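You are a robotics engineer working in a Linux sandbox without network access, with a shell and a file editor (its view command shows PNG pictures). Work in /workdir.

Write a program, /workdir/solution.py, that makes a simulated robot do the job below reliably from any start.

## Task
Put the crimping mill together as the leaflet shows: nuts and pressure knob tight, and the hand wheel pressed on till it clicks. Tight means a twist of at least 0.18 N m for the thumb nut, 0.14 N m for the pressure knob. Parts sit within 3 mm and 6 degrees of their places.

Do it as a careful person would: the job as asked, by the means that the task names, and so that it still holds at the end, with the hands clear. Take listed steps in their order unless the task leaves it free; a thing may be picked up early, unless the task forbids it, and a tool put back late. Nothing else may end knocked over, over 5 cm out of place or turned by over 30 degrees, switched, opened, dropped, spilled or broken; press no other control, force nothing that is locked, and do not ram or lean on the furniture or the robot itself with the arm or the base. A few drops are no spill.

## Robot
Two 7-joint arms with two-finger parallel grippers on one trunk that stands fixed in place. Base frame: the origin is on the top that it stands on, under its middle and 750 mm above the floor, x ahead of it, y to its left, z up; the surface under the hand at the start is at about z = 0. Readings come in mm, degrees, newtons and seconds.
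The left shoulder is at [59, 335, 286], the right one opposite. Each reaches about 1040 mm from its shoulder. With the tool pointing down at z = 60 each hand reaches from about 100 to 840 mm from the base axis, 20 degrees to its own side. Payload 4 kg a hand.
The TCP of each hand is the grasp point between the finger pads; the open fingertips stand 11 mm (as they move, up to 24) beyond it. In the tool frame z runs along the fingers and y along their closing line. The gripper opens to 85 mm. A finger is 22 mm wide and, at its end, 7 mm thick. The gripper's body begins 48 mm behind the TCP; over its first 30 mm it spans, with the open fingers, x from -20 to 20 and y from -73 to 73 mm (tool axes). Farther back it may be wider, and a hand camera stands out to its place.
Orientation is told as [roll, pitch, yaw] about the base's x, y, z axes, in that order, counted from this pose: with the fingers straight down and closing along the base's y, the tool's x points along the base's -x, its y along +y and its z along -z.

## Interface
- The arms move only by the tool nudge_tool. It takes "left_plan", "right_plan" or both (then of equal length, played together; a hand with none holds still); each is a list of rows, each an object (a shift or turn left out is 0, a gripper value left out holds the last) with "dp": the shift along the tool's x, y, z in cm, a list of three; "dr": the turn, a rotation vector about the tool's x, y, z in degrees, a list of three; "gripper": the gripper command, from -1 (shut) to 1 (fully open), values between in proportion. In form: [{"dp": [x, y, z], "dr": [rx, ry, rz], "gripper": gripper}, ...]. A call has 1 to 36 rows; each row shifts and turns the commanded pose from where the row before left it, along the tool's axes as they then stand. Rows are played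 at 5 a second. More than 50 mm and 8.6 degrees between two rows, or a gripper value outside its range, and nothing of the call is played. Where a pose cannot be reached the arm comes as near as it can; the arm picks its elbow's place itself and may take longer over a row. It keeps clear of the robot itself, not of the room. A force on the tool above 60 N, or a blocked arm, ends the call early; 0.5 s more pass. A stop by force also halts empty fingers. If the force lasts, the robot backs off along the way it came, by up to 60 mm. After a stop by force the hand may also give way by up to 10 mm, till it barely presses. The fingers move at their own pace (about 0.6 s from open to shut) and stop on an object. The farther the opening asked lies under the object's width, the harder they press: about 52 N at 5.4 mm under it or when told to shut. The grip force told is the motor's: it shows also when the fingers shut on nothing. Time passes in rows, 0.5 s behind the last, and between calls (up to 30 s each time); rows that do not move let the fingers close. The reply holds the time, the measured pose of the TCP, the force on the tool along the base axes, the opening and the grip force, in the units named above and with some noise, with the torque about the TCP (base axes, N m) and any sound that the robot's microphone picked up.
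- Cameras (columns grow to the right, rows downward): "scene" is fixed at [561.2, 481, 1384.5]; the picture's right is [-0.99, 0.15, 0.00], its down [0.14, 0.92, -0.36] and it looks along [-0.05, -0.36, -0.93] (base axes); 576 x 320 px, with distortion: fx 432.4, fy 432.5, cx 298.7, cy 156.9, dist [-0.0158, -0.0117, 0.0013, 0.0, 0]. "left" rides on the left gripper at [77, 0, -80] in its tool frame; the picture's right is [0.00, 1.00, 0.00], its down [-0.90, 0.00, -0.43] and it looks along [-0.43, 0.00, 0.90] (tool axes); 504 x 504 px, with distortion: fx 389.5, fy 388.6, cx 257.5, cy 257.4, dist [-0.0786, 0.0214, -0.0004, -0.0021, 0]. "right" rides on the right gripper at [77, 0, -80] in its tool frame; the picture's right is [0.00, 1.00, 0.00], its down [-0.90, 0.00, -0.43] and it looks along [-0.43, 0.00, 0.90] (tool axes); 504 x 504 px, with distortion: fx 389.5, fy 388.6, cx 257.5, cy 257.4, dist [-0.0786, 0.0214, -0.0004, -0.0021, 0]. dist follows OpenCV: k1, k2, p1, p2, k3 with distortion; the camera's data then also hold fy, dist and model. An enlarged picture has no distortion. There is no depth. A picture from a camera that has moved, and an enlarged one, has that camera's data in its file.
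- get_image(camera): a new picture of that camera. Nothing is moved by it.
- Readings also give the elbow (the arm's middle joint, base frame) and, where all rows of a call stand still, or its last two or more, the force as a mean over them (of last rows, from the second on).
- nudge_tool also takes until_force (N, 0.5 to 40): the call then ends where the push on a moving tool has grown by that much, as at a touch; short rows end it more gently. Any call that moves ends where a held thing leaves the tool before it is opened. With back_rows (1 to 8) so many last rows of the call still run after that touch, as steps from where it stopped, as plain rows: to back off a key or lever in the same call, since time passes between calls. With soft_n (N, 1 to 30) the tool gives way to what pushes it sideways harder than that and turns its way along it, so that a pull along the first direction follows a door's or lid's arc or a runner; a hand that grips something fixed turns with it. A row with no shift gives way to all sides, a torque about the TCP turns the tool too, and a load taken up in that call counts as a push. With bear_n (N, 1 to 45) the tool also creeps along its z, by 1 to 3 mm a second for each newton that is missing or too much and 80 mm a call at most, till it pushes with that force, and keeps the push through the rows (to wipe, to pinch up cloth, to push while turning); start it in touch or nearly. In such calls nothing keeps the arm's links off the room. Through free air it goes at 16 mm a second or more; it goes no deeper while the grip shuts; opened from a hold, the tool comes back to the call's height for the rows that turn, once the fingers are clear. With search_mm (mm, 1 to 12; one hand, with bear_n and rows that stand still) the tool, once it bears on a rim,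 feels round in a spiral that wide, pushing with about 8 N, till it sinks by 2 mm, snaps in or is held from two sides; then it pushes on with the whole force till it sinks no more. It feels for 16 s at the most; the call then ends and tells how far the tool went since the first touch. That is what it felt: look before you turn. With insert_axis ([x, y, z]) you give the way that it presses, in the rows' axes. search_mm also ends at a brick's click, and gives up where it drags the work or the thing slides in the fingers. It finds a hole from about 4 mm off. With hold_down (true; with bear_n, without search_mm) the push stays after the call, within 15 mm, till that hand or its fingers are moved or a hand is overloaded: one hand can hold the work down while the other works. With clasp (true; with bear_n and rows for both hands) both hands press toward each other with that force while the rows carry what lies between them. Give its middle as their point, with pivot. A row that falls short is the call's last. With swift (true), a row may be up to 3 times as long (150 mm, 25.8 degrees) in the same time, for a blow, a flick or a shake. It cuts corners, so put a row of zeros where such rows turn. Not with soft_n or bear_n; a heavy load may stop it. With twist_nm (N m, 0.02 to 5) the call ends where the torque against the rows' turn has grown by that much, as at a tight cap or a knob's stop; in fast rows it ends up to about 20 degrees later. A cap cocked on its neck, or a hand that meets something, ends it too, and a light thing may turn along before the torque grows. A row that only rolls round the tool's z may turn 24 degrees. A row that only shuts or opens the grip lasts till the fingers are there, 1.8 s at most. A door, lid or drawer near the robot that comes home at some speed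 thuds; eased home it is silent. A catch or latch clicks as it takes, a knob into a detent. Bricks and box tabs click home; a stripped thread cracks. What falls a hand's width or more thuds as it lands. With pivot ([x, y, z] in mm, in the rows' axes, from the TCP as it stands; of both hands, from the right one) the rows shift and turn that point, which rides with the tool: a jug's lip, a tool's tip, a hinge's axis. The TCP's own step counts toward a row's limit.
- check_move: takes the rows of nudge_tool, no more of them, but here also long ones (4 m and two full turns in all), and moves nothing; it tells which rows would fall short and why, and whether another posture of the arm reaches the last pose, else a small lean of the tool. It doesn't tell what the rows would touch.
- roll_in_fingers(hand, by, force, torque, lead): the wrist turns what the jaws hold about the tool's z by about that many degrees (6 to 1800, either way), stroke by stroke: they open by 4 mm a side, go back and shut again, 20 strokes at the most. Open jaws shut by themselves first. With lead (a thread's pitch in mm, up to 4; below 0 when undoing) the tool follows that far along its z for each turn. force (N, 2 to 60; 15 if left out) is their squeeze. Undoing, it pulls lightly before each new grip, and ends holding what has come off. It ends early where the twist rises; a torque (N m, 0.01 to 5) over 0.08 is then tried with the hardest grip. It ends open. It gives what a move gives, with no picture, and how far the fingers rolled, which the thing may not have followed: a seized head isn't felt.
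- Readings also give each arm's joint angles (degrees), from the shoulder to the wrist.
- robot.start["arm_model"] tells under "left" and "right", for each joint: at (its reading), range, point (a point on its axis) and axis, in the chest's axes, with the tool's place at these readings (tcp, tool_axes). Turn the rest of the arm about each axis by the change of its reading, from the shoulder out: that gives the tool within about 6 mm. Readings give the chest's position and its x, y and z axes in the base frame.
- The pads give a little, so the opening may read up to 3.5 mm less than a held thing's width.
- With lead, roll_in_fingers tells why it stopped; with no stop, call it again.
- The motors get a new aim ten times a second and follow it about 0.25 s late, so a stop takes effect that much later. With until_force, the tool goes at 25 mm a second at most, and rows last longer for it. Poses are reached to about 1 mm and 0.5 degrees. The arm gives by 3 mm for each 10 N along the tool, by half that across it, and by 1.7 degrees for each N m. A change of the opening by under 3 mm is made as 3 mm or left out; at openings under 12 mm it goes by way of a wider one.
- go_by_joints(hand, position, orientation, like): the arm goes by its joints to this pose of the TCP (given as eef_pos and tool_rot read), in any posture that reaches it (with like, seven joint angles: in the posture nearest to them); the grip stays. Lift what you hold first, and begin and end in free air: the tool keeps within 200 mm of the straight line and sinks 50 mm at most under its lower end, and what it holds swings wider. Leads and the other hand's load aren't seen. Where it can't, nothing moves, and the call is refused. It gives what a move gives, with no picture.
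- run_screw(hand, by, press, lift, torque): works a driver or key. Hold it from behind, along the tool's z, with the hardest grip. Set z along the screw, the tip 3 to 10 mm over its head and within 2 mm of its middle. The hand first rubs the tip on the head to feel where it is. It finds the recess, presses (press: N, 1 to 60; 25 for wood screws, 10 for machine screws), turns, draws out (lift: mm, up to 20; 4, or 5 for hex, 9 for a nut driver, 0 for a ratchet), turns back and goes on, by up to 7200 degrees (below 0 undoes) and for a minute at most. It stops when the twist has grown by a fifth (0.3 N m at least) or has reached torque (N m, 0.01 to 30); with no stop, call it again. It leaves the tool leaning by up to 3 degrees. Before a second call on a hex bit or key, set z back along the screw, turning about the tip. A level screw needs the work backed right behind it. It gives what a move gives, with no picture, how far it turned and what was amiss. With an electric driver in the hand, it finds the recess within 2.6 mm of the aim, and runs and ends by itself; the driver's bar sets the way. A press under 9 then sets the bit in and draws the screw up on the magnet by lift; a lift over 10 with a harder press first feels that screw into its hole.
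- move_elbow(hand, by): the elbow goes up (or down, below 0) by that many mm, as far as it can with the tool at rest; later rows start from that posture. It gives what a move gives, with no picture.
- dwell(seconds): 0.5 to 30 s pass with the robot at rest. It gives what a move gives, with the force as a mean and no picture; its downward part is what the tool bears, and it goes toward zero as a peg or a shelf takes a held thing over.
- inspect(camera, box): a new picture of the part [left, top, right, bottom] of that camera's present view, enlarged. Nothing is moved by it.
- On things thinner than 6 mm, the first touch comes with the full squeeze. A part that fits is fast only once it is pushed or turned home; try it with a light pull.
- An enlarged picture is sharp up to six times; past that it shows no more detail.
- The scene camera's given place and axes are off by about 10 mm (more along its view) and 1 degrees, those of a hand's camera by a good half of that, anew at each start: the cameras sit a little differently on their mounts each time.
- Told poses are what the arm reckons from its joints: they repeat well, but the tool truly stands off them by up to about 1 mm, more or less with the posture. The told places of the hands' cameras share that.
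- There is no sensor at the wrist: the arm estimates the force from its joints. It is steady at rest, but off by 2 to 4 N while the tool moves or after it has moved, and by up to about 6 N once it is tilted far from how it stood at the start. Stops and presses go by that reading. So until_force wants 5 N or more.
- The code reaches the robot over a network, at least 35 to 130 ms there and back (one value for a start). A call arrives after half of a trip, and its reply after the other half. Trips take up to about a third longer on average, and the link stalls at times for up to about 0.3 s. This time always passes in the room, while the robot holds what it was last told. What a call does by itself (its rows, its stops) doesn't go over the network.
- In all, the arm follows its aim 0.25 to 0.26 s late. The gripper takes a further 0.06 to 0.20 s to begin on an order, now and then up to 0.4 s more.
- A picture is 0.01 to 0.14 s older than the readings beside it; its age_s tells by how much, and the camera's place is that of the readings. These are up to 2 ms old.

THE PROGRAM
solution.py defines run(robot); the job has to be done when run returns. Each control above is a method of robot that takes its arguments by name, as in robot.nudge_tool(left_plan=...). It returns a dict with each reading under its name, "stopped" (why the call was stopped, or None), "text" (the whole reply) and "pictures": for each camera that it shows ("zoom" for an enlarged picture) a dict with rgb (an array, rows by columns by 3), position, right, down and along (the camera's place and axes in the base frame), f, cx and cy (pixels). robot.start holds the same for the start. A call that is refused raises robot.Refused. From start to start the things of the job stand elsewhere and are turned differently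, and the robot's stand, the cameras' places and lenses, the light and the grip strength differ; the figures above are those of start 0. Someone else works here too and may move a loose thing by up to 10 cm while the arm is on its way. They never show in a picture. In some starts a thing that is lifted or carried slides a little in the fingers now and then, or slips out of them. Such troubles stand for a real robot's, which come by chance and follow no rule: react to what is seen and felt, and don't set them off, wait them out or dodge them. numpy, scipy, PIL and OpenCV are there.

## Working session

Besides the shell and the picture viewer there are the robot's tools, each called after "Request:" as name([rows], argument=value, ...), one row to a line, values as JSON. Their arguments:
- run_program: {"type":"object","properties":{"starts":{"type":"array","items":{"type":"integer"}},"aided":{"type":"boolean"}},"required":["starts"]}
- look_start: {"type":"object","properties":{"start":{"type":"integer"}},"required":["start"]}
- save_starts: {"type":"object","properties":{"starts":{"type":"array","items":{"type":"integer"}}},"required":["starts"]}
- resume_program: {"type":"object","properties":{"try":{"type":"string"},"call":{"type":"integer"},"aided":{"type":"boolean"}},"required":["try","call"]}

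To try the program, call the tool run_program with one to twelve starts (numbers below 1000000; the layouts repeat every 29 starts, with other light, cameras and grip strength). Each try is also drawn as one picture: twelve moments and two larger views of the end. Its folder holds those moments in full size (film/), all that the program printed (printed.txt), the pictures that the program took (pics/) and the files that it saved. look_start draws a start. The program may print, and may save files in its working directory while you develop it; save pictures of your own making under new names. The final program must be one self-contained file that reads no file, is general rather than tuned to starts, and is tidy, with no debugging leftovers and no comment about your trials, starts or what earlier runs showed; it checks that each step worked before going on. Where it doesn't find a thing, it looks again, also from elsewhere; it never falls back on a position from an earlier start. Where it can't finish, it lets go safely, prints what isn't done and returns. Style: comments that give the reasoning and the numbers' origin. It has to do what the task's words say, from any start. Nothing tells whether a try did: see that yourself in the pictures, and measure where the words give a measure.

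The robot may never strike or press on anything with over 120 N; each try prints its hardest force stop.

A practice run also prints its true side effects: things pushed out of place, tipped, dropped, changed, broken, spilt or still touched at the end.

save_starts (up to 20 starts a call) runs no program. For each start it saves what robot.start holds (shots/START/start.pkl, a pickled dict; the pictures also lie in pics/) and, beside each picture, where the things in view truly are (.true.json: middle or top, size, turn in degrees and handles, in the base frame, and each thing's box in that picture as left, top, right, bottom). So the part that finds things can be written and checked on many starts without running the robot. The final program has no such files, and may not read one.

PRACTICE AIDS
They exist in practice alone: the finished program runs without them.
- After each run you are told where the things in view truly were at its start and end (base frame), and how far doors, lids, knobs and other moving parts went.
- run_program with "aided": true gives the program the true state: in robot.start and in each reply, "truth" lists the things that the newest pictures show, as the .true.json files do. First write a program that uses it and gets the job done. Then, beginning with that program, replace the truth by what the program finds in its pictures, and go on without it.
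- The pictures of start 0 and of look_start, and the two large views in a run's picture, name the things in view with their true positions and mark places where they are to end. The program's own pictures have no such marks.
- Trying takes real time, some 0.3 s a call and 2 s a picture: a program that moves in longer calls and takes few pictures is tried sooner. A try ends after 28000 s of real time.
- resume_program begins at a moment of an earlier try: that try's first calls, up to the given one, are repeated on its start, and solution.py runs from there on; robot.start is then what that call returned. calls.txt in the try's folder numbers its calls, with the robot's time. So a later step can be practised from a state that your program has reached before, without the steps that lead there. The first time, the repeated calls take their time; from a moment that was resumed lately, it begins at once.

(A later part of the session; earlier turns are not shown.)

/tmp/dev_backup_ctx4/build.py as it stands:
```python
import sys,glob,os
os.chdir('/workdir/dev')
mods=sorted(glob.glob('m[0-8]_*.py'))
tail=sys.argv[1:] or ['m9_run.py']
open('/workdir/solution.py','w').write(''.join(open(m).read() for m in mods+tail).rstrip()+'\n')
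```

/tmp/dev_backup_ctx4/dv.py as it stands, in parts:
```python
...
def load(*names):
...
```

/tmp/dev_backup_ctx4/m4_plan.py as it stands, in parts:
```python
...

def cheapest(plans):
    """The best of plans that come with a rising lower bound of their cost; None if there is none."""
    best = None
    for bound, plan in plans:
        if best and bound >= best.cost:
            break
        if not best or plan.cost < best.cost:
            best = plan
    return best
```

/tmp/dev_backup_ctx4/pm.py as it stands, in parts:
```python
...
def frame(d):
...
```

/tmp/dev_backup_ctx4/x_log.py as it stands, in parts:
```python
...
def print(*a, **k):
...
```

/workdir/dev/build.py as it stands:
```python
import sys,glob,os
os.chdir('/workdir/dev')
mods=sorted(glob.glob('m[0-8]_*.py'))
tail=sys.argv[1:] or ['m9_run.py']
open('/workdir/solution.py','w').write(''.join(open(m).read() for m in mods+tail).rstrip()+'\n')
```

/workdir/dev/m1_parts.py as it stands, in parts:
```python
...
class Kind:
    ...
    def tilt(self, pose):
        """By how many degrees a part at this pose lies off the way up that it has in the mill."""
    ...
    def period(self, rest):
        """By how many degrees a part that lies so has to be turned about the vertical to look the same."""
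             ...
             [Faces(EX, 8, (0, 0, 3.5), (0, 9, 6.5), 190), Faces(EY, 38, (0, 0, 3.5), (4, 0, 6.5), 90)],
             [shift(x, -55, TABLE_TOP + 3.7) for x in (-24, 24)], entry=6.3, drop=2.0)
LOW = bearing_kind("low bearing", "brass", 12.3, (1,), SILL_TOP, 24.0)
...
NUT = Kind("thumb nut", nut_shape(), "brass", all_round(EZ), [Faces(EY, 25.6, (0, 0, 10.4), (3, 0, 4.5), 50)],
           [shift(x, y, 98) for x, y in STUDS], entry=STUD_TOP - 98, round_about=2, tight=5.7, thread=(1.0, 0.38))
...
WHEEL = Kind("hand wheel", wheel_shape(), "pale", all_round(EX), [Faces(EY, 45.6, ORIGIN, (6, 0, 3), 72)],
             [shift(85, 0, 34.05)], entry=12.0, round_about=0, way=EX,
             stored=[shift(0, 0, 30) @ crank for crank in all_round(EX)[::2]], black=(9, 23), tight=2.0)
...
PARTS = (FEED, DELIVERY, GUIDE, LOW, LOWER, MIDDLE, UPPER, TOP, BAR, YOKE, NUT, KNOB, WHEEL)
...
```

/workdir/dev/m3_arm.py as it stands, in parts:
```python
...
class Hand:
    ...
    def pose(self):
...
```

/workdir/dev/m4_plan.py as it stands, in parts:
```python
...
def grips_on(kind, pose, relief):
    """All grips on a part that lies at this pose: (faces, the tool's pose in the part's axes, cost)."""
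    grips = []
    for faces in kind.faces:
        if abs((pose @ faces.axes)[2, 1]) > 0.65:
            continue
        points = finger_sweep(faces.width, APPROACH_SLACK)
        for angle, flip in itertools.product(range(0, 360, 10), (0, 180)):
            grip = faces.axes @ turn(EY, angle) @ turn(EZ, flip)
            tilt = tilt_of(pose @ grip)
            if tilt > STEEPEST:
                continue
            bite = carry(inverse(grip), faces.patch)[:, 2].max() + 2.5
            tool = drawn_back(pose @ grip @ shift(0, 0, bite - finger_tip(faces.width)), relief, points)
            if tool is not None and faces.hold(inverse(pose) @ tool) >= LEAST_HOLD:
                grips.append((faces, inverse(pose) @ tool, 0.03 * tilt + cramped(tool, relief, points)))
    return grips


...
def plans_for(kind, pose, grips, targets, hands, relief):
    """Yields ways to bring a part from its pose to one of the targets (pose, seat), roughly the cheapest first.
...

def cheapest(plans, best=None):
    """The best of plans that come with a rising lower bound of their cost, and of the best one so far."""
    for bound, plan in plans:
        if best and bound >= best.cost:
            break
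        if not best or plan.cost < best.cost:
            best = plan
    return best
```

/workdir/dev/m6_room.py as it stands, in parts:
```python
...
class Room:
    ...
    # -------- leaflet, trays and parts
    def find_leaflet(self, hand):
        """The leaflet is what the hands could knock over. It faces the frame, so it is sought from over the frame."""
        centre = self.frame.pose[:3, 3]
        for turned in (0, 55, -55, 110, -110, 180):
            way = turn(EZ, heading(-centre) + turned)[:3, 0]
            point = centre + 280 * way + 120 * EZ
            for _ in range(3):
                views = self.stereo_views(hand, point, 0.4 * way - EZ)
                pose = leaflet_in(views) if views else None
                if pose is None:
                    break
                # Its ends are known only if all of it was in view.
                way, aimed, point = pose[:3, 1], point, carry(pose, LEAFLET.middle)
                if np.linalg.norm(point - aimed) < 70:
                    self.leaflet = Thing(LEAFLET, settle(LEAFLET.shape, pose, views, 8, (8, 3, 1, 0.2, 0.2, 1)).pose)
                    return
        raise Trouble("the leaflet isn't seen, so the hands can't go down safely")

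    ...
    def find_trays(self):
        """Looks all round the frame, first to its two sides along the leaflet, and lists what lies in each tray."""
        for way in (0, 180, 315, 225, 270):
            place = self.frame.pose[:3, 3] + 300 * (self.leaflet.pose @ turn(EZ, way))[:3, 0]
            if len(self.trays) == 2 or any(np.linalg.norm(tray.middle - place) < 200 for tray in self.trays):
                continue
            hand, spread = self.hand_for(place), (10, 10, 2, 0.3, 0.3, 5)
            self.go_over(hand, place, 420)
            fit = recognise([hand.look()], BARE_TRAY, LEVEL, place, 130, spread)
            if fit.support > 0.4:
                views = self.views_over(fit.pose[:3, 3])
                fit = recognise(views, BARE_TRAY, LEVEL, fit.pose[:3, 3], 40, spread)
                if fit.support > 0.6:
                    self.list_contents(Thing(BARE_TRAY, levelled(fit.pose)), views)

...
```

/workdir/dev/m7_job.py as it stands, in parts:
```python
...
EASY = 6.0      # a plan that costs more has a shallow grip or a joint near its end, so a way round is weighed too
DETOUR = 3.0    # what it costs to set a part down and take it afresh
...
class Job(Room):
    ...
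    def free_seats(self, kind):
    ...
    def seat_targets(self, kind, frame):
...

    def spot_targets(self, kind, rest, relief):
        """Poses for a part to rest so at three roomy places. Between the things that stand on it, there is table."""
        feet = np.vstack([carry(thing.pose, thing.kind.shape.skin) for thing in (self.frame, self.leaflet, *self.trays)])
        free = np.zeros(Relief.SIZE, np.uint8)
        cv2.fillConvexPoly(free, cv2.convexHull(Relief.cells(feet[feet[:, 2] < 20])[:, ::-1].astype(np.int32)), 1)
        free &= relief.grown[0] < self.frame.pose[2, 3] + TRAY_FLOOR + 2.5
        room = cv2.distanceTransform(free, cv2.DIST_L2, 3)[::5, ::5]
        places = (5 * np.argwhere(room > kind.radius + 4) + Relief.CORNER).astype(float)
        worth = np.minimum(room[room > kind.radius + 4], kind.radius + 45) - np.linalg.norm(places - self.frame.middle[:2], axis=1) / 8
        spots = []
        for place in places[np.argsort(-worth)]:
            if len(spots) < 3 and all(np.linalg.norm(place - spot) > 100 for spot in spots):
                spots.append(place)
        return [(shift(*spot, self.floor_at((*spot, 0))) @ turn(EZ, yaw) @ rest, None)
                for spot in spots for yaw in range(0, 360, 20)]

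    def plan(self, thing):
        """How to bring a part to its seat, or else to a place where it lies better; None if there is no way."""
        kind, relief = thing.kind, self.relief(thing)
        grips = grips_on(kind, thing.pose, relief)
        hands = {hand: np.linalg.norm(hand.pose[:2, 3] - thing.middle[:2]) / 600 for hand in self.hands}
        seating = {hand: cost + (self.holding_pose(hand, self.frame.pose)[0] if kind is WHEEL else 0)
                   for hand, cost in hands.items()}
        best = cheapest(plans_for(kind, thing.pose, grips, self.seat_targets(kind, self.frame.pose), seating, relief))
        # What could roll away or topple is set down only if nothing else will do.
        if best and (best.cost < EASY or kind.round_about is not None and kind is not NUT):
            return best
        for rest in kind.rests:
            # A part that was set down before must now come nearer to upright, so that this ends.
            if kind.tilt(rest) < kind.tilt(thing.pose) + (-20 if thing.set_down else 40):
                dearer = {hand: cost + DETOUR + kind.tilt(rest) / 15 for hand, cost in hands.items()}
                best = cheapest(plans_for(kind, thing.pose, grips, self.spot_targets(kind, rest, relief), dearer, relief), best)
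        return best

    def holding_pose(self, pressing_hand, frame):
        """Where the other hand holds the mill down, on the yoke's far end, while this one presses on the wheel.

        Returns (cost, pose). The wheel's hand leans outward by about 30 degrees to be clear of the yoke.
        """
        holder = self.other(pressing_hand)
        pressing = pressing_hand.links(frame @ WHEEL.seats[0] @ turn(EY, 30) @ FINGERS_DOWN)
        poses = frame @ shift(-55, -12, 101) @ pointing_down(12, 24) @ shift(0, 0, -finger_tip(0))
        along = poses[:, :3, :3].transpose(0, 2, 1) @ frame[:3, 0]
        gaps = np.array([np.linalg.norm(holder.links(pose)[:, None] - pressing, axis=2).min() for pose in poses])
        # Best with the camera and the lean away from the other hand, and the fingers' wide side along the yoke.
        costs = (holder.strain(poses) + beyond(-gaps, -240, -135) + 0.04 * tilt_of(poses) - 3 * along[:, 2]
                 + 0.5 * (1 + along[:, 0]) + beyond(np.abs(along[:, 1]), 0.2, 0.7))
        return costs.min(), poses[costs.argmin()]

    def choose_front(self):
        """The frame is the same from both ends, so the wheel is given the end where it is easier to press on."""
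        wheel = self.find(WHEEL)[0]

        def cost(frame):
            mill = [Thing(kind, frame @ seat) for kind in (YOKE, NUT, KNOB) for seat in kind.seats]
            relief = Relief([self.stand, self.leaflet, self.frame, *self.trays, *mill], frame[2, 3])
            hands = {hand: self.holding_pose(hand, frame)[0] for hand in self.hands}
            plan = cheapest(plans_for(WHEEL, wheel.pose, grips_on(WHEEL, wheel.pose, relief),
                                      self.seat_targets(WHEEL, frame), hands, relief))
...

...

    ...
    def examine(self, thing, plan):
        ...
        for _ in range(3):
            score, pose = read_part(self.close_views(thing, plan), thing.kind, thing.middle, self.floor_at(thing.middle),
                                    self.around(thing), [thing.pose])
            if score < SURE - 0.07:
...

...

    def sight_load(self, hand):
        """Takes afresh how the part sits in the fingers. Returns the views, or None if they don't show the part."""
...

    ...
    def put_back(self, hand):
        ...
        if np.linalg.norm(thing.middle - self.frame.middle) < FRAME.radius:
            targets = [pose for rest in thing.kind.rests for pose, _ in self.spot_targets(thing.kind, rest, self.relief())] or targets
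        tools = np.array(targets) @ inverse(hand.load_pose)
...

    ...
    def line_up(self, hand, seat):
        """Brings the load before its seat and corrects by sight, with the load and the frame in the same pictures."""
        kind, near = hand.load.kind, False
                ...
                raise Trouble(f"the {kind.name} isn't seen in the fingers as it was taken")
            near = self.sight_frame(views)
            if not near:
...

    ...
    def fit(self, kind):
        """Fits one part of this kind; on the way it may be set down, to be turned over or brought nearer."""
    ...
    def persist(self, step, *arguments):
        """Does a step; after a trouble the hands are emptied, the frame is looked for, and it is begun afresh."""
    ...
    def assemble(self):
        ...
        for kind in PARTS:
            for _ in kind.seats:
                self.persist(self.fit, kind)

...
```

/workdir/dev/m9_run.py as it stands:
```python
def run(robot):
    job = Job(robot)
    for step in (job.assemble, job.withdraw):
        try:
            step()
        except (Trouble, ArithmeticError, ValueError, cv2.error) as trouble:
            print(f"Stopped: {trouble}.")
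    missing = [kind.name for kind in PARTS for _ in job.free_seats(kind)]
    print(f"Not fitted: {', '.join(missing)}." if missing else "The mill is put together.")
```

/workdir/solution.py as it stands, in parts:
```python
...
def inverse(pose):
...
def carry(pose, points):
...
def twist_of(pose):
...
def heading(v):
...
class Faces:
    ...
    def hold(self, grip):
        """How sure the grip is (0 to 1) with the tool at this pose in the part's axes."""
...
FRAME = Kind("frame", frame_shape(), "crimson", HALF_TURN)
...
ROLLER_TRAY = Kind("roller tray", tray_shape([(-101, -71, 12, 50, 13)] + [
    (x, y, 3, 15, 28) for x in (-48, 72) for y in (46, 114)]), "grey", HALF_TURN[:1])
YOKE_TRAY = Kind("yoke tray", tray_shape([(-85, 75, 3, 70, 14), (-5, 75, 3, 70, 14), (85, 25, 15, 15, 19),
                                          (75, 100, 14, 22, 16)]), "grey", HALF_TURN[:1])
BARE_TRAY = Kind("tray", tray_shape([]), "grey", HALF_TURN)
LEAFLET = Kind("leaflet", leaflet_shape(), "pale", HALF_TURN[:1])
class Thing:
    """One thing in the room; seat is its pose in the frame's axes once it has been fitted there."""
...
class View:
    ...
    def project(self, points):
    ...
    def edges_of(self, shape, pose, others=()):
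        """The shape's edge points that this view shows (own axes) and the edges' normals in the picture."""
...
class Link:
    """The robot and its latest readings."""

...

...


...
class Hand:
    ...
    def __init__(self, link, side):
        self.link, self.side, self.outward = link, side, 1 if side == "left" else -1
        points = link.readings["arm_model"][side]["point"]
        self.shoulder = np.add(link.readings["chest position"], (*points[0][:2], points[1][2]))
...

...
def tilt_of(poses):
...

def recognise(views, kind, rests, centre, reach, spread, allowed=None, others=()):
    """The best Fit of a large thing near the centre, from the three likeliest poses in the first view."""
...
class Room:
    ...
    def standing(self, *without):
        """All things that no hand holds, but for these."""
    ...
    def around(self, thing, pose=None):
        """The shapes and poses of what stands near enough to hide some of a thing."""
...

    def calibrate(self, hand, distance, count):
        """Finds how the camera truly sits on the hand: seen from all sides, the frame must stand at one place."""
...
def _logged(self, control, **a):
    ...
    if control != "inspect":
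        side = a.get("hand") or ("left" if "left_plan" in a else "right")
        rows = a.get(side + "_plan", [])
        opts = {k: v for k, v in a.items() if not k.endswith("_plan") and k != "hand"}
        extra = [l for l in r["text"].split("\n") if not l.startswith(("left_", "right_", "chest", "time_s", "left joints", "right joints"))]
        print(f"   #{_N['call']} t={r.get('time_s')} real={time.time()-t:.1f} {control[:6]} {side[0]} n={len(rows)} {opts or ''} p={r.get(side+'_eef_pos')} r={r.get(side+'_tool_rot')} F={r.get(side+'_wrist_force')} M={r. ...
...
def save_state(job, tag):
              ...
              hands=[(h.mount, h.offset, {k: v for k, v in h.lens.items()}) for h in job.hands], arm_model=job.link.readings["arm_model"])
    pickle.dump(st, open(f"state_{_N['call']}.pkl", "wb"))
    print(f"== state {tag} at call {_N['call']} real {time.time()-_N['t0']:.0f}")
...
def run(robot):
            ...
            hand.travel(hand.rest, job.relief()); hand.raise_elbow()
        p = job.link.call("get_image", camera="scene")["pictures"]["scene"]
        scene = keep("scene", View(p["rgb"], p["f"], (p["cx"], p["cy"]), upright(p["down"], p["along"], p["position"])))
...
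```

```bash
cd /workdir/dev; python3 - <<'EOF'
def sub(path, old, new, count=1):
    s = open(path).read()
    assert s.count(old) >= 1, (path, old)
    open(path, 'w').write(s.replace(old, new, count))
s = open('m7_job.py').read()
a, b = s.index('    def plan(self, thing):'), s.index('    def holding_pose(')
s = s[:a] + '''    def direct_plan(self, kind, pose, relief):
        hands = {hand: np.linalg.norm(hand.pose[:2, 3] - pose[:2, 3]) / 600
                 + (self.holding_pose(hand, self.frame.pose)[0] if kind is WHEEL else 0) for hand in self.hands}
        return cheapest(plans_for(kind, pose, grips_on(kind, pose, relief), self.seat_targets(kind, self.frame.pose), hands, relief))

    def plan(self, thing):
        """How to bring a part to its seat, or else to a place from where that is easier; None if there is no way."""
        kind, relief = thing.kind, self.relief(thing)
        best = self.direct_plan(kind, thing.pose, relief)
        # What could roll away or topple is set down only if nothing else will do.
        if best and (best.cost < EASY + 4 * thing.set_down or kind.round_about is not None and kind is not NUT):
            return best
        grips, hands = grips_on(kind, thing.pose, relief), {hand: DETOUR for hand in self.hands}
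        ways = [cheapest(plans_for(kind, thing.pose, grips, [target], hands, relief))
                for rest in kind.rests for target in self.spot_targets(kind, rest, relief)]
        for plan in sorted(filter(None, ways), key=lambda plan: plan.cost):
            if best and plan.cost > best.cost:
                break
            sequel = self.direct_plan(kind, plan.target, relief)
            # With no way on from there, the part must at least come nearer to upright, or once lie more freely.
            if sequel or kind.tilt(plan.target) < kind.tilt(thing.pose) + (-20 if thing.set_down else 20):
                plan.cost += sequel.cost if sequel else 20 + kind.tilt(plan.target) / 10
                best = plan if not best or plan.cost < best.cost else best
        return best

''' + s[b:]
s = s.replace('for spot in spots for yaw in range(0, 360, 20)]', 'for spot in spots for yaw in range(0, max(30, kind.period(rest)), 30)]')
s = s.replace('''    def spot_targets(self, kind, rest, relief):
        """Poses for a part to rest so at three roomy places.''', '''    def spot_targets(self, kind, relief):
        """Poses for a part to rest in at three roomy places.''')
s = s.replace('for spot in spots for yaw in range(0, max(30, kind.period(rest)), 30)]', 'for spot in spots for rest in kind.rests for yaw in range(0, max(180, kind.period(rest)), 30)]')
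s = s.replace('''[target], hands, relief))
                for rest in kind.rests for target in self.spot_targets(kind, rest, relief)]''', '''[target], hands, relief)) for target in self.spot_targets(kind, relief)]''')
s = s.replace('[pose for rest in thing.kind.rests for pose, _ in self.spot_targets(thing.kind, rest, self.relief())]', '[pose for pose, _ in self.spot_targets(thing.kind, self.relief())]')
open('m7_job.py', 'w').write(s)
sub('m4_plan.py', '''def cheapest(plans, best=None):
    """The best of plans that come with a rising lower bound of their cost, and of the best one so far."""
''', '''def cheapest(plans):
    """The best of plans that come with a rising lower bound of their cost; None if there is none."""
    best = None
''')
sub('m4_plan.py', 'itertools.product(range(0, 360, 10), (0, 180))', 'itertools.product(range(0, 360, 5), (0, 180))')
sub('m1_parts.py', 'entry=6.3, drop=2.0)', 'entry=6.3, drop=3.0)')
EOF
sed -i "s/            print('  ',kind.name.*/            pass/" t3.py
export OMP_NUM_THREADS=1; (python3 t3.py 0 1 2 13 19 > /tmp/a.txt 2>&1 &  python3 t3.py 21 24 26  > /tmp/b.txt 2>&1; wait); cat /tmp/a.txt /tmp/b.txt; python3 -c "
from dv import *
for k in PARTS: print(k.name,[round(k.tilt(r)) for r in k.rests])"
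```

```text
== layout 0
   frame [433.47 -97.15] heading -22 [np.float64(1.6), np.float64(-0.1)] 1s
   feed  r1.6; deliv r0.8; paper r2.1; paper r4.5[0: 30>30 h1.0]; low b r0.9; low b r0.8; lower r1.0; middl r1.5; middl r2.7; upper r0.8; top b r0.9; top b r1.1; press r0.5; yoke r0.5; thumb r1.4; thumb r4.1[0: 0>0 h1.0]; press r1.4; hand  r2.1 4s
== layout 1
   frame [445.17 -22.89] heading 99 [np.float64(-0.2), np.float64(3.5)] 1s
   feed  l0.9; deliv l0.4; paper r0.6; paper r5.2[67: 52>15 h0.9]; low b r1.1; low b r2.8; lower r1.1; middl r0.7; middl r0.5; upper r1.3; top b r1.2; top b r1.4; press l0.8; yoke l1.1; thumb l0.5; thumb l3.9[0: 15>15 h1.0]; press l1.0; hand  l2.0 4s
== layout 2
   frame [476.52 -14.  ] heading -160 [np.float64(0.1), np.float64(-0.2)] 1s
   feed  r1.6; deliv r0.8; paper r0.6; paper PARK r14.4[90: 10>10 h0.6]; paper l7.7[90: 50>40 h0.3]; low b r1.4; low b r1.3; lower r1.1; middl r0.5; middl r1.3; upper r0.9; top b r1.0; top b r2.2; press r0.6; yoke r0.6; thumb r0.9; thumb r2.6; press r3.0; hand  r2.5 6s
== layout 13
   frame [530.14  -2.16] heading 5 [np.float64(0.3), np.float64(2.2)] 1s
   feed  l0.8; deliv l0.8; paper r0.9; paper PARK l15.7[90: 0>0 h0.9]; paper PARK r10.2[90: 55>35 h0.5]; paper l1.0; low b r1.1; low b r0.7; lower r0.7; middl r0.5; middl r0.8; upper r0.8; top b r1.4; top b r2.7; press l0.7; yoke l0.7; thumb l0.8; thumb l1.5; press l0.7; hand  l2.6 8s
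== layout 19
   frame [461.13 -62.74] heading -87 [np.float64(0.4), np.float64(-0.2)] 1s
   feed  r1.6; deliv r0.8; paper r1.5; paper r2.9; low b r1.2; low b r4.1[0: 0>0 h0.6]; lower r0.8; middl r1.3; middl PARK r7.4[90: 45>45 h1.0]; middl r0.3; upper r0.5; top b r0.9; top b ?; press r0.6; yoke r0.6; thumb r1.1; thumb r2.9; press r2.2; hand  r1.8 7s
== layout 21
   frame [458.77 -85.98] heading -18 [np.float64(1.3), np.float64(-0.2)] 1s
   feed  r1.8; deliv r1.1; paper r1.9; paper PARK r11.5[164: 47>30 h1.0]; paper r5.1[90: 55>35 h1.0]; low b r1.1; low b r2.4; lower r0.9; middl r0.6; middl r4.7[90: 50>40 h1.0]; upper r0.8; top b r1.2; top b r1.5; press r0.6; yoke r0.6; thumb r1.4; thumb r2.2; press r4.2[3: 7>5 h1.0]; hand  r2.3 9s
== layout 24
   frame [435.62  56.99] heading 5 [np.float64(-0.2), np.float64(0.6)] 1s
   feed  l1.5; deliv l0.9; paper l0.4; paper PARK l14.6[90: 10>10 h0.7]; paper l6.3[90: 55>35 h0.4]; low b l1.2; low b l1.3; lower l1.0; middl l0.6; middl l2.5; upper l0.7; top b l1.2; top b l2.0; press l0.6; yoke l0.5; thumb l0.6; thumb l4.4[0: 20>20 h1.0]; press l4.1[1: 15>15 h1.0]; hand  l1.9 6s
== layout 26
   frame [436.57 -33.2 ] heading -133 [np.float64(0.8), np.float64(-0.2)] 1s
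   feed  l1.4; deliv l0.9; paper r6.3[66: 51>15 h0.6]; paper l7.8[90: 55>35 h0.4]; low b r1.1; low b r1.0; lower r0.9; middl r0.4; middl r0.7; upper r0.6; top b r1.1; top b r2.4; press r0.5; yoke r0.7; thumb r0.9; thumb r1.3; press r0.9; hand  r2.4 7s
feed table [0, 77, 77, 180]
delivery table [0, 77, 180]
paper guide [0, 90, 90, 180]
low bearing [0, 90, 90, 180]
lower roller [0]
middle bearing [0, 90, 90]
upper roller [0]
top bearing [0, 90, 90, 180]
pressure bar [0, 90]
yoke [0, 90, 180]
thumb nut [0, 44, 90, 180]
pressure knob [0, 59, 90, 180]
hand wheel [7, 64, 90, 39, 24]
```

```bash
cd /workdir/dev; df -h /workdir | tail -1; du -sh ../runs; python3 - <<'EOF'
s = open('m7_job.py').read()
s = s.replace('''            for _ in kind.seats:
                self.persist(self.fit, kind)''', '''            while self.free_seats(kind):
                self.persist(self.fit, kind)''')
open('m7_job.py', 'w').write(s)
EOF
cat > x_log.py <<'EOF'


# ---- development only: logging, overlays, state
import pickle, time, os, traceback, glob
np.set_printoptions(precision=2, suppress=True, linewidth=200)
_LOG = open("log.txt", "w")
_N = {"call": 0, "pic": 0, "t0": time.time()}
_print = print
def log(*a, **k):
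    _print(*a, file=_LOG, **k); _LOG.flush()
def print(*a, **k):
    log("!!", *a, **k); _print(f"[{_N['call']}]", *(str(x)[:170] for x in a), **k)
_call = Link.call
def _logged(self, control, **a):
    t = time.time()
    r = _call(self, control, **a)
    _N["call"] += 1
    if control not in ("inspect", "get_image"):
        side = a.get("hand") or ("left" if "left_plan" in a else "right")
        rows = a.get(side + "_plan", [])
        opts = {k: v for k, v in a.items() if not k.endswith("_plan") and k != "hand"}
        extra = [l[:150] for l in r["text"].split("\n") if not l.startswith(("left_", "right_", "chest", "time_s", "left joints", "right joints"))]
        log(f"      #{_N['call']} t={r.get('time_s')} real={time.time()-t:.1f} {control[:6]} {side[0]} n={len(rows)} {opts or ''} p={r.get(side+'_eef_pos')} r={r.get(side+'_tool_rot')} F={r.get(side+'_wrist_force')} M={r.get(side+'_moment')} w={r.get(side+'_width')} g={r.get(side+'_grip_force')} {extra or ''}")
    return r
Link.call = _logged
def snap(tag, views, items, others=()):
    ims = []
    for v in views[-4:]:
        im = np.ascontiguousarray(v.rgb.copy())
        for shape, pose in items:
            if pose is not None:
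                for u in v.project(carry(pose, v.edges_of(shape, pose, [o for o in others if o[0] is not shape])[0])):
                    cv2.circle(im, (int(u[0] * 16), int(u[1] * 16)), 12, (0, 255, 0), -1, cv2.LINE_AA, 4)
        ims.append(im)
    h = max(i.shape[0] for i in ims)
    cv2.imwrite(f"s{_N['call']:04d}_{tag.replace(' ', '')}.jpg", np.hstack([np.pad(i, ((0, h - i.shape[0]), (0, 0), (0, 0))) for i in ims])[:, :, ::-1], [1, 82])
_FITS = []
_fit = fit_edges
def fit_edges(*a, **k):
    f = _fit(*a, **k); _FITS.append(f); del _FITS[:-60]
    return f
def spy(owner, name, after, before=None):
    inner = owner[name] if isinstance(owner, dict) else getattr(owner, name)
    def outer(*a, **k):
        memo = before(*a, **k) if before else None
        r = inner(*a, **k)
        after(r, memo, *a, **k)
        return r
    owner.__setitem__(name, outer) if isinstance(owner, dict) else setattr(owner, name, outer)
def fresh(value=None):
    _FITS.clear(); return value
def _read(r, memo, views, kind, place, floor, others, known=()):
    if r[1] is not None:
        log(f"   read {kind.name} merit {r[0]:.2f} at {carry(r[1], kind.middle).round(1)} tilt {kind.tilt(r[1]):.0f}" + (f" moved {twist_of(inverse(known[0]) @ r[1])}" if known else ""))
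    if known: snap("exam" + kind.name, views, [(kind.shape, r[1])], others)
spy(globals(), "read_part", _read)
spy(globals(), "leaflet_in", lambda r, m, views: (log("   leaflet", None if r is None else twist_of(r)), snap("leaf", views, [(LEAFLET.shape, r)])))
spy(globals(), "recognise", lambda r, m, views, kind, *a, **k: log(f"   recognise {kind.name} {r.support:.2f} {r.pose[:3, 3]}") if len(a[0]) == 1 else None)
spy(Job, "find_leaflet", lambda r, m, job, hand: log("   leaflet fit", twist_of(job.leaflet.pose), max(f.support for f in _FITS[-7:])))
spy(Job, "calibrate", lambda r, m, job, hand, *a: log("   mount", hand.side, twist_of(hand.mount), "frame", twist_of(job.frame.pose)))
spy(Job, "list_contents", lambda r, m, job, tray, views: snap("tray", views, [(t.kind.shape, t.pose) for t in job.standing()]))
spy(Job, "seek", lambda r, m, job, kind: log("   sought", kind.name))
spy(Job, "choose_front", lambda r, m, job: log("   front", heading(job.frame.pose[:3, 0])))
def _sf(r, before, job, views):
    f = max(_FITS, key=lambda f: f.support)
    log(f"   frame {r} sup {f.support:.2f} n {f.count} moved {twist_of(inverse(before) @ f.pose)}")
    if f.support < 0.65: snap("frame", views, [(FRAME.shape, f.pose)], job.around(job.frame))
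spy(Job, "sight_frame", _sf, lambda job, views: fresh(job.frame.pose))
def _sl(r, before, job, hand):
    log(f"   load {bool(r)} firm {_FITS[0].support:.2f} n {_FITS[0].count} slid {max(f.support for f in _FITS[1:]):.2f} moved {twist_of(hand.load_pose @ inverse(before))}")
    if r: snap("load", r, [(hand.load.kind.shape, r[0].tool @ hand.load_pose)])
spy(Job, "sight_load", _sl, lambda job, hand: fresh(hand.load_pose))
_merit = merit
def merit(fit, kind, views, others, whole=True):
    m = _merit(fit, kind, views, others, whole)
    if not whole: _SEAT.append((round(float(m), 2), fit.count, round(float(fit.pose[2, 3]), 1))); _SEAT_VIEWS[:] = [views, others]
    return m
_SEAT, _SEAT_VIEWS = [], []
_ss = Job.sight_seat
def sight_seat(job, hand, thing, seat, allowed):
    _SEAT.clear()
    try: return _ss(job, hand, thing, seat, allowed)
    finally:
        log(f"   seat {thing.kind.name} off {twist_of(inverse(job.frame.pose @ seat) @ thing.pose)} {_SEAT}")
        if _SEAT: snap("seat" + thing.kind.name, _SEAT_VIEWS[0], [(thing.kind.shape, thing.pose)], _SEAT_VIEWS[1])
Job.sight_seat = sight_seat
spy(Job, "examine", lambda p, m, job, t, old: log(f"   plan {t.kind.name} {'PARK ' + str(p.target[:3, 3]) if p.seat is None else ''} {p.hand.side} cost {p.cost:.1f} drop {p.drop:.1f} tilt {tilt_of(t.pose @ p.grip):.0f} lean {tilt_of(p.target @ p.grip):.0f} hold {p.faces.hold(p.grip):.2f}"))
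spy(Job, "insert", lambda r, m, job, hand, seat: log("   inserted", twist_of(inverse(job.frame.pose @ seat) @ hand.pose @ hand.load_pose)))
KINDS = {k.name: k for k in (*PARTS, FRAME, ROLLER_TRAY, YOKE_TRAY, BARE_TRAY, LEAFLET)}
def save_state(job, kind):
    th = lambda t: (t.kind.name, t.pose, t.seat, t.set_down)
    st = dict(frame=th(job.frame), leaflet=th(job.leaflet), trays=[th(t) for t in job.trays], parts=[th(t) for t in job.parts], last={k.name: v for k, v in job.last_seen.items()},
              hands=[(h.mount, h.offset, dict(h.lens, rgb=np.zeros(h.lens["rgb"].shape, bool))) for h in job.hands], arm_model=job.link.readings["arm_model"], readings={k: v for k, v in job.link.readings.items() if k != "pictures"})
    pickle.dump(st, open(f"state_{_N['call']}.pkl", "wb"))
    log(f"== {kind.name} at call {_N['call']} t {job.link.readings['time_s']} real {time.time()-_N['t0']:.0f} cpu {time.process_time():.0f}")
spy(Job, "fit", lambda *a: None, save_state)
def load_state(robot, path):
    st = pickle.load(open(path, "rb"))
    _N["call"] = int(path.split("_")[-1][:-4])
    class R:
        def __getattr__(s, n): return getattr(robot, n)
    r = R(); r.start = dict(st["readings"], pictures={s: h[2] for s, h in zip(("left", "right"), st["hands"])})
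    job = Job(r)
    def th(n, p, s, d):
        t = Thing(KINDS[n], p); t.seat, t.set_down = s, d; return t
    job.frame, job.leaflet = th(*st["frame"]), th(*st["leaflet"])
    job.trays, job.parts = [th(*t) for t in st["trays"]], [th(*t) for t in st["parts"]]
    job.last_seen = {KINDS[k]: v for k, v in st["last"].items()}
    for h, (m, o, _) in zip(job.hands, st["hands"]): h.mount, h.offset = m, o; h.aim = h.pose
    return job
def guarded(job, steps):
    for step in steps:
        try: step()
        except Trouble as trouble: print("Stopped:", trouble)
        except Exception:
            log(traceback.format_exc()); _print(traceback.format_exc()[-500:])
    print("missing", [kind.name for kind in PARTS for _ in job.free_seats(kind)], job.link.readings["time_s"], round(time.time() - _N["t0"]))
def go_on(job, kinds=PARTS):
    for kind in kinds:
        while job.free_seats(kind): job.persist(job.fit, kind)
EOF
cat > x_run.py <<'EOF'
def run(robot):
    job = Job(robot)
    guarded(job, (job.assemble, job.withdraw))
EOF
python3 build.py x_log.py x_run.py; python3 -c "
import ast;ast.parse(open('/workdir/solution.py').read())"; rm -rf ../runs/00[3-9]_*/pics ../runs/01*/pics ../runs/02[0-5]*/pics; du -sh ../runs
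```

```text
/dev/vda        252G  2.4G   79G   3% /
825M	../runs
591M	../runs
```

Request:
run_program(starts=[3,2,4,19])

```text
start 3: the program ran to its end; ended at 2648 s after 1202 calls; force stops 1, the hardest at 60 N; side effects: none; picture: runs/027_start3/film.png
truly, at the start (base frame, mm): mill frame middle [544.0, -120.0, 55.0], turned -112.0 degrees; low bearing middle [591.0, -352.0, 11.0], turned -83.0 degrees; low bearing middle [677.0, -401.0, 11.0], turned 3.0 degrees; middle bearing middle [374.0, -333.0, 14.0], turned -102.0 degrees; middle bearing middle [640.0, -351.0, 19.0], turned -86.0 degrees; top bearing middle [648.0, -520.0, 14.0], turned -4.0 degrees; top bearing middle [568.0, -435.0, 14.0], turned 99.0 degrees; lower roller middle [496.0, -372.0, 25.0], turned 168.0 degrees; upper roller middle [428.0, -369.0, 25.0], turned 168.0 degrees; pressure bar middle [490.0, 147.0, 18.0], turned 89.0 degrees; top yoke middle [415.0, 149.0, 18.0], turned 89.0 degrees; feed table middle [565.0, 141.0, 25.0], turned 89.0 degrees; delivery table middle [633.0, 140.0, 25.0], turned 89.0 degrees; paper guide middle [697.0, -446.0, 10.0], turned -31.0 degrees; paper guide middle [471.0, -267.0, 15.0], turned -165.0 degrees; thumb nut middle [625.0, 302.0, 13.0], turned -153.0 degrees
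truly, at the end (base frame, mm): mill frame middle [550.0, -104.0, 55.0], turned -113.0 degrees; lower roller middle [549.0, -107.0, 34.0], turned -23.0 degrees; upper roller middle [553.0, -99.0, 61.0], turned -23.0 degrees; pressure bar middle [550.0, -105.0, 84.0], turned 67.0 degrees; top yoke middle [549.0, -104.0, 94.0], turned 67.0 degrees; feed table middle [502.0, -84.0, 26.0], turned -113.0 degrees; delivery table middle [598.0, -125.0, 26.0], turned 67.0 degrees; paper guide middle [490.0, -105.0, 51.0], turned -113.0 degrees; paper guide middle [508.0, -61.0, 51.0], turned -113.0 degrees; thumb nut middle [508.0, -152.0, 105.0], turned -173.0 degrees; thumb nut middle [592.0, -57.0, 105.0], turned -116.0 degrees; pressure knob middle [549.0, -104.0, 106.0], turned -101.0 degrees; hand wheel middle [421.0, 239.0, 26.0], turned 79.0 degrees; roller tray middle [535.0, -405.0, 15.0], turned 78.0 degrees
[452] Trying again: the pressure knob isn't seen where it lay.
[530] Trying again: the hand wheel doesn't click.
[718] Trying again: the frame isn't seen beside the hand wheel.
[921] Trying again: the frame isn't seen beside the hand wheel.
[1111] Trying again: the frame isn't seen beside the hand wheel.
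[1136] Trying again: the hand wheel isn't seen where it lay.
[1167] Trying again: the hand wheel isn't seen where it lay.
[1196] Stopped: the hand wheel isn't seen where it lay
[1202] missing ['hand wheel'] 2647.7 4303

start 2: the program ran to its end; ended at 1988 s after 1136 calls; force stops 2, the hardest at 89 N; side effects: none; picture: runs/027_start2/film.png
truly, at the start (base frame, mm): mill frame middle [477.0, -14.0, 55.0], turned 20.0 degrees; low bearing middle [676.0, -118.0, 11.0], turned 175.0 degrees; low bearing middle [746.0, -203.0, 11.0], turned -130.0 degrees; middle bearing middle [728.0, -164.0, 19.0], turned 126.0 degrees; middle bearing middle [672.0, -185.0, 19.0], turned 113.0 degrees; top bearing middle [766.0, -239.0, 14.0], turned 121.0 degrees; top bearing middle [710.0, -259.0, 14.0], turned 136.0 degrees; lower roller middle [611.0, -266.0, 25.0], turned -139.0 degrees; upper roller middle [568.0, -318.0, 25.0], turned -139.0 degrees; pressure bar middle [258.0, 122.0, 18.0], turned 137.0 degrees; top yoke middle [207.0, 67.0, 18.0], turned 137.0 degrees; feed table middle [313.0, 174.0, 25.0], turned 137.0 degrees; delivery table middle [359.0, 224.0, 25.0], turned 137.0 degrees; paper guide middle [722.0, -300.0, 15.0], turned 106.0 degrees; paper guide middle [794.0, -342.0, 4.0], turned -41.0 degrees; thumb nut middle [288.0, 327.0, 13.0], turned 17.0 degrees
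truly, at the end (base frame, mm): mill frame middle [481.0, -7.0, 55.0], turned 21.0 degrees; low bearing middle [425.0, -30.0, 28.0], turned 21.0 degrees; middle bearing middle [536.0, 14.0, 48.0], turned 22.0 degrees; upper roller middle [486.0, -6.0, 61.0], turned -69.0 degrees; pressure bar middle [480.0, -8.0, 84.0], turned -159.0 degrees; top yoke middle [480.0, -8.0, 94.0], turned -159.0 degrees; feed table middle [462.0, 41.0, 26.0], turned -159.0 degrees; delivery table middle [499.0, -56.0, 26.0], turned -159.0 degrees; paper guide middle [438.0, 34.0, 51.0], turned 21.0 degrees; paper guide middle [483.0, 52.0, 51.0], turned -159.0 degrees; thumb nut middle [271.0, 365.0, 13.0], turned 25.0 degrees; thumb nut middle [544.0, -4.0, 105.0], turned -72.0 degrees; pressure knob middle [173.0, 415.0, 18.0], turned -172.0 degrees; hand wheel middle [124.0, 175.0, 31.0], turned 55.0 degrees
[854] Trying again: the right hand was stopped on its way: stopped in row 19 (right hand): the force on the tool passed its limit at 89 N (the readings are from after the stop)
[862] Trying again: the yoke isn't seen where it lay.
[995] Trying again: the right hand was stopped on its way: stopped in row 24 (right hand): the force on the tool passed its limit at 70 N (the readings are from after the stop)
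[1034] Trying again: the fingers met something on their way down to the thumb nut.
[1050] Trying again: the fingers met something on their way down to the thumb nut.
[1066] Trying again: the fingers met something on their way down to the thumb nut.
[1082] Trying again: the fingers met something on their way down to the thumb nut.
[1098] Trying again: the fingers met something on their way down to the thumb nut.
[1114] Trying again: the fingers met something on their way down to the thumb nut.
[1130] Stopped: the fingers met something on their way down to the thumb nut
[1136] missing ['thumb nut', 'pressure knob', 'hand wheel'] 1988.3 2960

start 4: the program ran to its end; ended at 2258 s after 1367 calls; force stops 0; side effects: none; picture: runs/027_start4/film.png
truly, at the start (base frame, mm): mill frame middle [434.0, -94.0, 55.0], turned 136.0 degrees; low bearing middle [619.0, -193.0, 11.0], turned 109.0 degrees; low bearing middle [734.0, -161.0, 11.0], turned -173.0 degrees; middle bearing middle [818.0, -159.0, 14.0], turned -44.0 degrees; middle bearing middle [663.0, -131.0, 19.0], turned 115.0 degrees; top bearing middle [774.0, -249.0, 14.0], turned -170.0 degrees; top bearing middle [857.0, -275.0, 9.0], turned 137.0 degrees; lower roller middle [615.0, -276.0, 25.0], turned -135.0 degrees; upper roller middle [576.0, -332.0, 25.0], turned -135.0 degrees; pressure bar middle [258.0, 109.0, 18.0], turned 131.0 degrees; top yoke middle [201.0, 60.0, 18.0], turned 131.0 degrees; feed table middle [318.0, 155.0, 25.0], turned 131.0 degrees; delivery table middle [369.0, 200.0, 25.0], turned 131.0 degrees; paper guide middle [760.0, -122.0, 10.0], turned -127.0 degrees; paper guide middle [668.0, -206.0, 15.0], turned 129.0 degrees; thumb nut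 middle [282.0, 339.0, 13.0], turned 23.0 degrees
truly, at the end (base frame, mm): mill frame middle [434.0, -94.0, 55.0], turned 136.0 degrees; low bearing middle [390.0, -53.0, 28.0], turned -44.0 degrees; middle bearing middle [390.0, -52.0, 48.0], turned 136.0 degrees; lower roller middle [437.0, -98.0, 34.0], turned 46.0 degrees; upper roller middle [430.0, -89.0, 61.0], turned 46.0 degrees; pressure bar middle [434.0, -93.0, 84.0], turned -44.0 degrees; top yoke middle [434.0, -94.0, 94.0], turned 136.0 degrees; feed table middle [398.0, -132.0, 26.0], turned -44.0 degrees; delivery table middle [470.0, -57.0, 26.0], turned -44.0 degrees; paper guide middle [379.0, -117.0, 51.0], turned 136.0 degrees; paper guide middle [413.0, -150.0, 51.0], turned -44.0 degrees; thumb nut middle [463.0, -150.0, 105.0], turned 56.0 degrees; thumb nut middle [404.0, -38.0, 105.0], turned -119.0 degrees; pressure knob middle [148.0, 302.0, 18.0], turned -141.0 degrees; hand wheel middle [121.0, 160.0, 31.0], turned 40.0 degrees
[234] Trying again: the fingers met something on their way down to the paper guide.
[512] Trying again: the right hand stays 49 mm and 2 degrees short of its goal.
[1102] Trying again: the pressure bar stops 3.1 mm short of its seat.
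[1300] Trying again: the right hand stays 73 mm and 12 degrees short of its goal.
[1310] Trying again: the right hand stays 85 mm and 8 degrees short of its goal.
[1320] Trying again: the right hand stays 86 mm and 8 degrees short of its goal.
[1330] Trying again: the right hand stays 85 mm and 8 degrees short of its goal.
[1340] Trying again: the right hand stays 85 mm and 8 degrees short of its goal.
[1350] Trying again: the right hand stays 86 mm and 8 degrees short of its goal.
[1360] Stopped: the right hand stays 87 mm and 8 degrees short of its goal
[1367] missing ['pressure knob', 'hand wheel'] 2258.1 3586

start 19: the program ran to its end; ended at 1698 s after 1341 calls; force stops 0; side effects: none; picture: runs/027_start19/film.png
truly, at the start (base frame, mm): mill frame middle [462.0, -63.0, 55.0], turned -87.0 degrees; low bearing middle [708.0, -107.0, 11.0], turned 53.0 degrees; low bearing middle [717.0, -242.0, 11.0], turned -23.0 degrees; middle bearing middle [536.0, -189.0, 9.0], turned 136.0 degrees; middle bearing middle [753.0, -272.0, 19.0], turned 176.0 degrees; top bearing middle [467.0, -284.0, 9.0], turned 77.0 degrees; top bearing middle [667.0, -131.0, 14.0], turned -42.0 degrees; lower roller middle [638.0, -286.0, 25.0], turned -134.0 degrees; upper roller middle [599.0, -341.0, 25.0], turned -134.0 degrees; pressure bar middle [263.0, 110.0, 18.0], turned 139.0 degrees; top yoke middle [214.0, 54.0, 18.0], turned 139.0 degrees; feed table middle [316.0, 163.0, 25.0], turned 139.0 degrees; delivery table middle [361.0, 215.0, 25.0], turned 139.0 degrees; paper guide middle [759.0, -190.0, 15.0], turned 154.0 degrees; paper guide middle [819.0, -246.0, 15.0], turned 56.0 degrees; thumb nut middle [201.0, 206.0, 13.0], turned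 49.0 degrees
truly, at the end (base frame, mm): mill frame middle [462.0, -63.0, 55.0], turned -87.0 degrees; low bearing middle [708.0, -107.0, 11.0], turned 53.0 degrees; low bearing middle [717.0, -242.0, 11.0], turned -23.0 degrees; middle bearing middle [536.0, -189.0, 9.0], turned 136.0 degrees; middle bearing middle [753.0, -272.0, 19.0], turned 176.0 degrees; top bearing middle [467.0, -284.0, 9.0], turned 77.0 degrees; top bearing middle [667.0, -131.0, 14.0], turned -42.0 degrees; lower roller middle [638.0, -286.0, 25.0], turned -134.0 degrees; upper roller middle [599.0, -341.0, 25.0], turned -134.0 degrees; pressure bar middle [263.0, 110.0, 18.0], turned 139.0 degrees; top yoke middle [214.0, 54.0, 18.0], turned 139.0 degrees; feed table middle [410.0, -66.0, 26.0], turned -87.0 degrees; delivery table middle [514.0, -60.0, 26.0], turned 93.0 degrees; paper guide middle [408.0, -65.0, 51.0], turned -81.0 degrees; paper guide middle [406.0, -42.0, 51.0], turned -87.0 degrees; thumb nut middle [201.0, 206.0, 13.0], turned 49.0 degrees
[234] Trying again: the paper guide isn't seen at its seat.
[410] Trying again: no paper guide is seen anywhere.
[563] Trying again: no paper guide is seen anywhere.
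[716] Trying again: no paper guide is seen anywhere.
[869] Trying again: no paper guide is seen anywhere.
[1024] Trying again: no paper guide is seen anywhere.
[1182] Trying again: no paper guide is seen anywhere.
[1335] Stopped: no paper guide is seen anywhere
[1341] missing ['paper guide', 'low bearing', 'low bearing', 'lower roller', 'middle bearing', 'middle bearing', 'upper roller', 'top bearing', 'top bearing', 'pressure bar', 'yoke', 't 1698.2 2316
```

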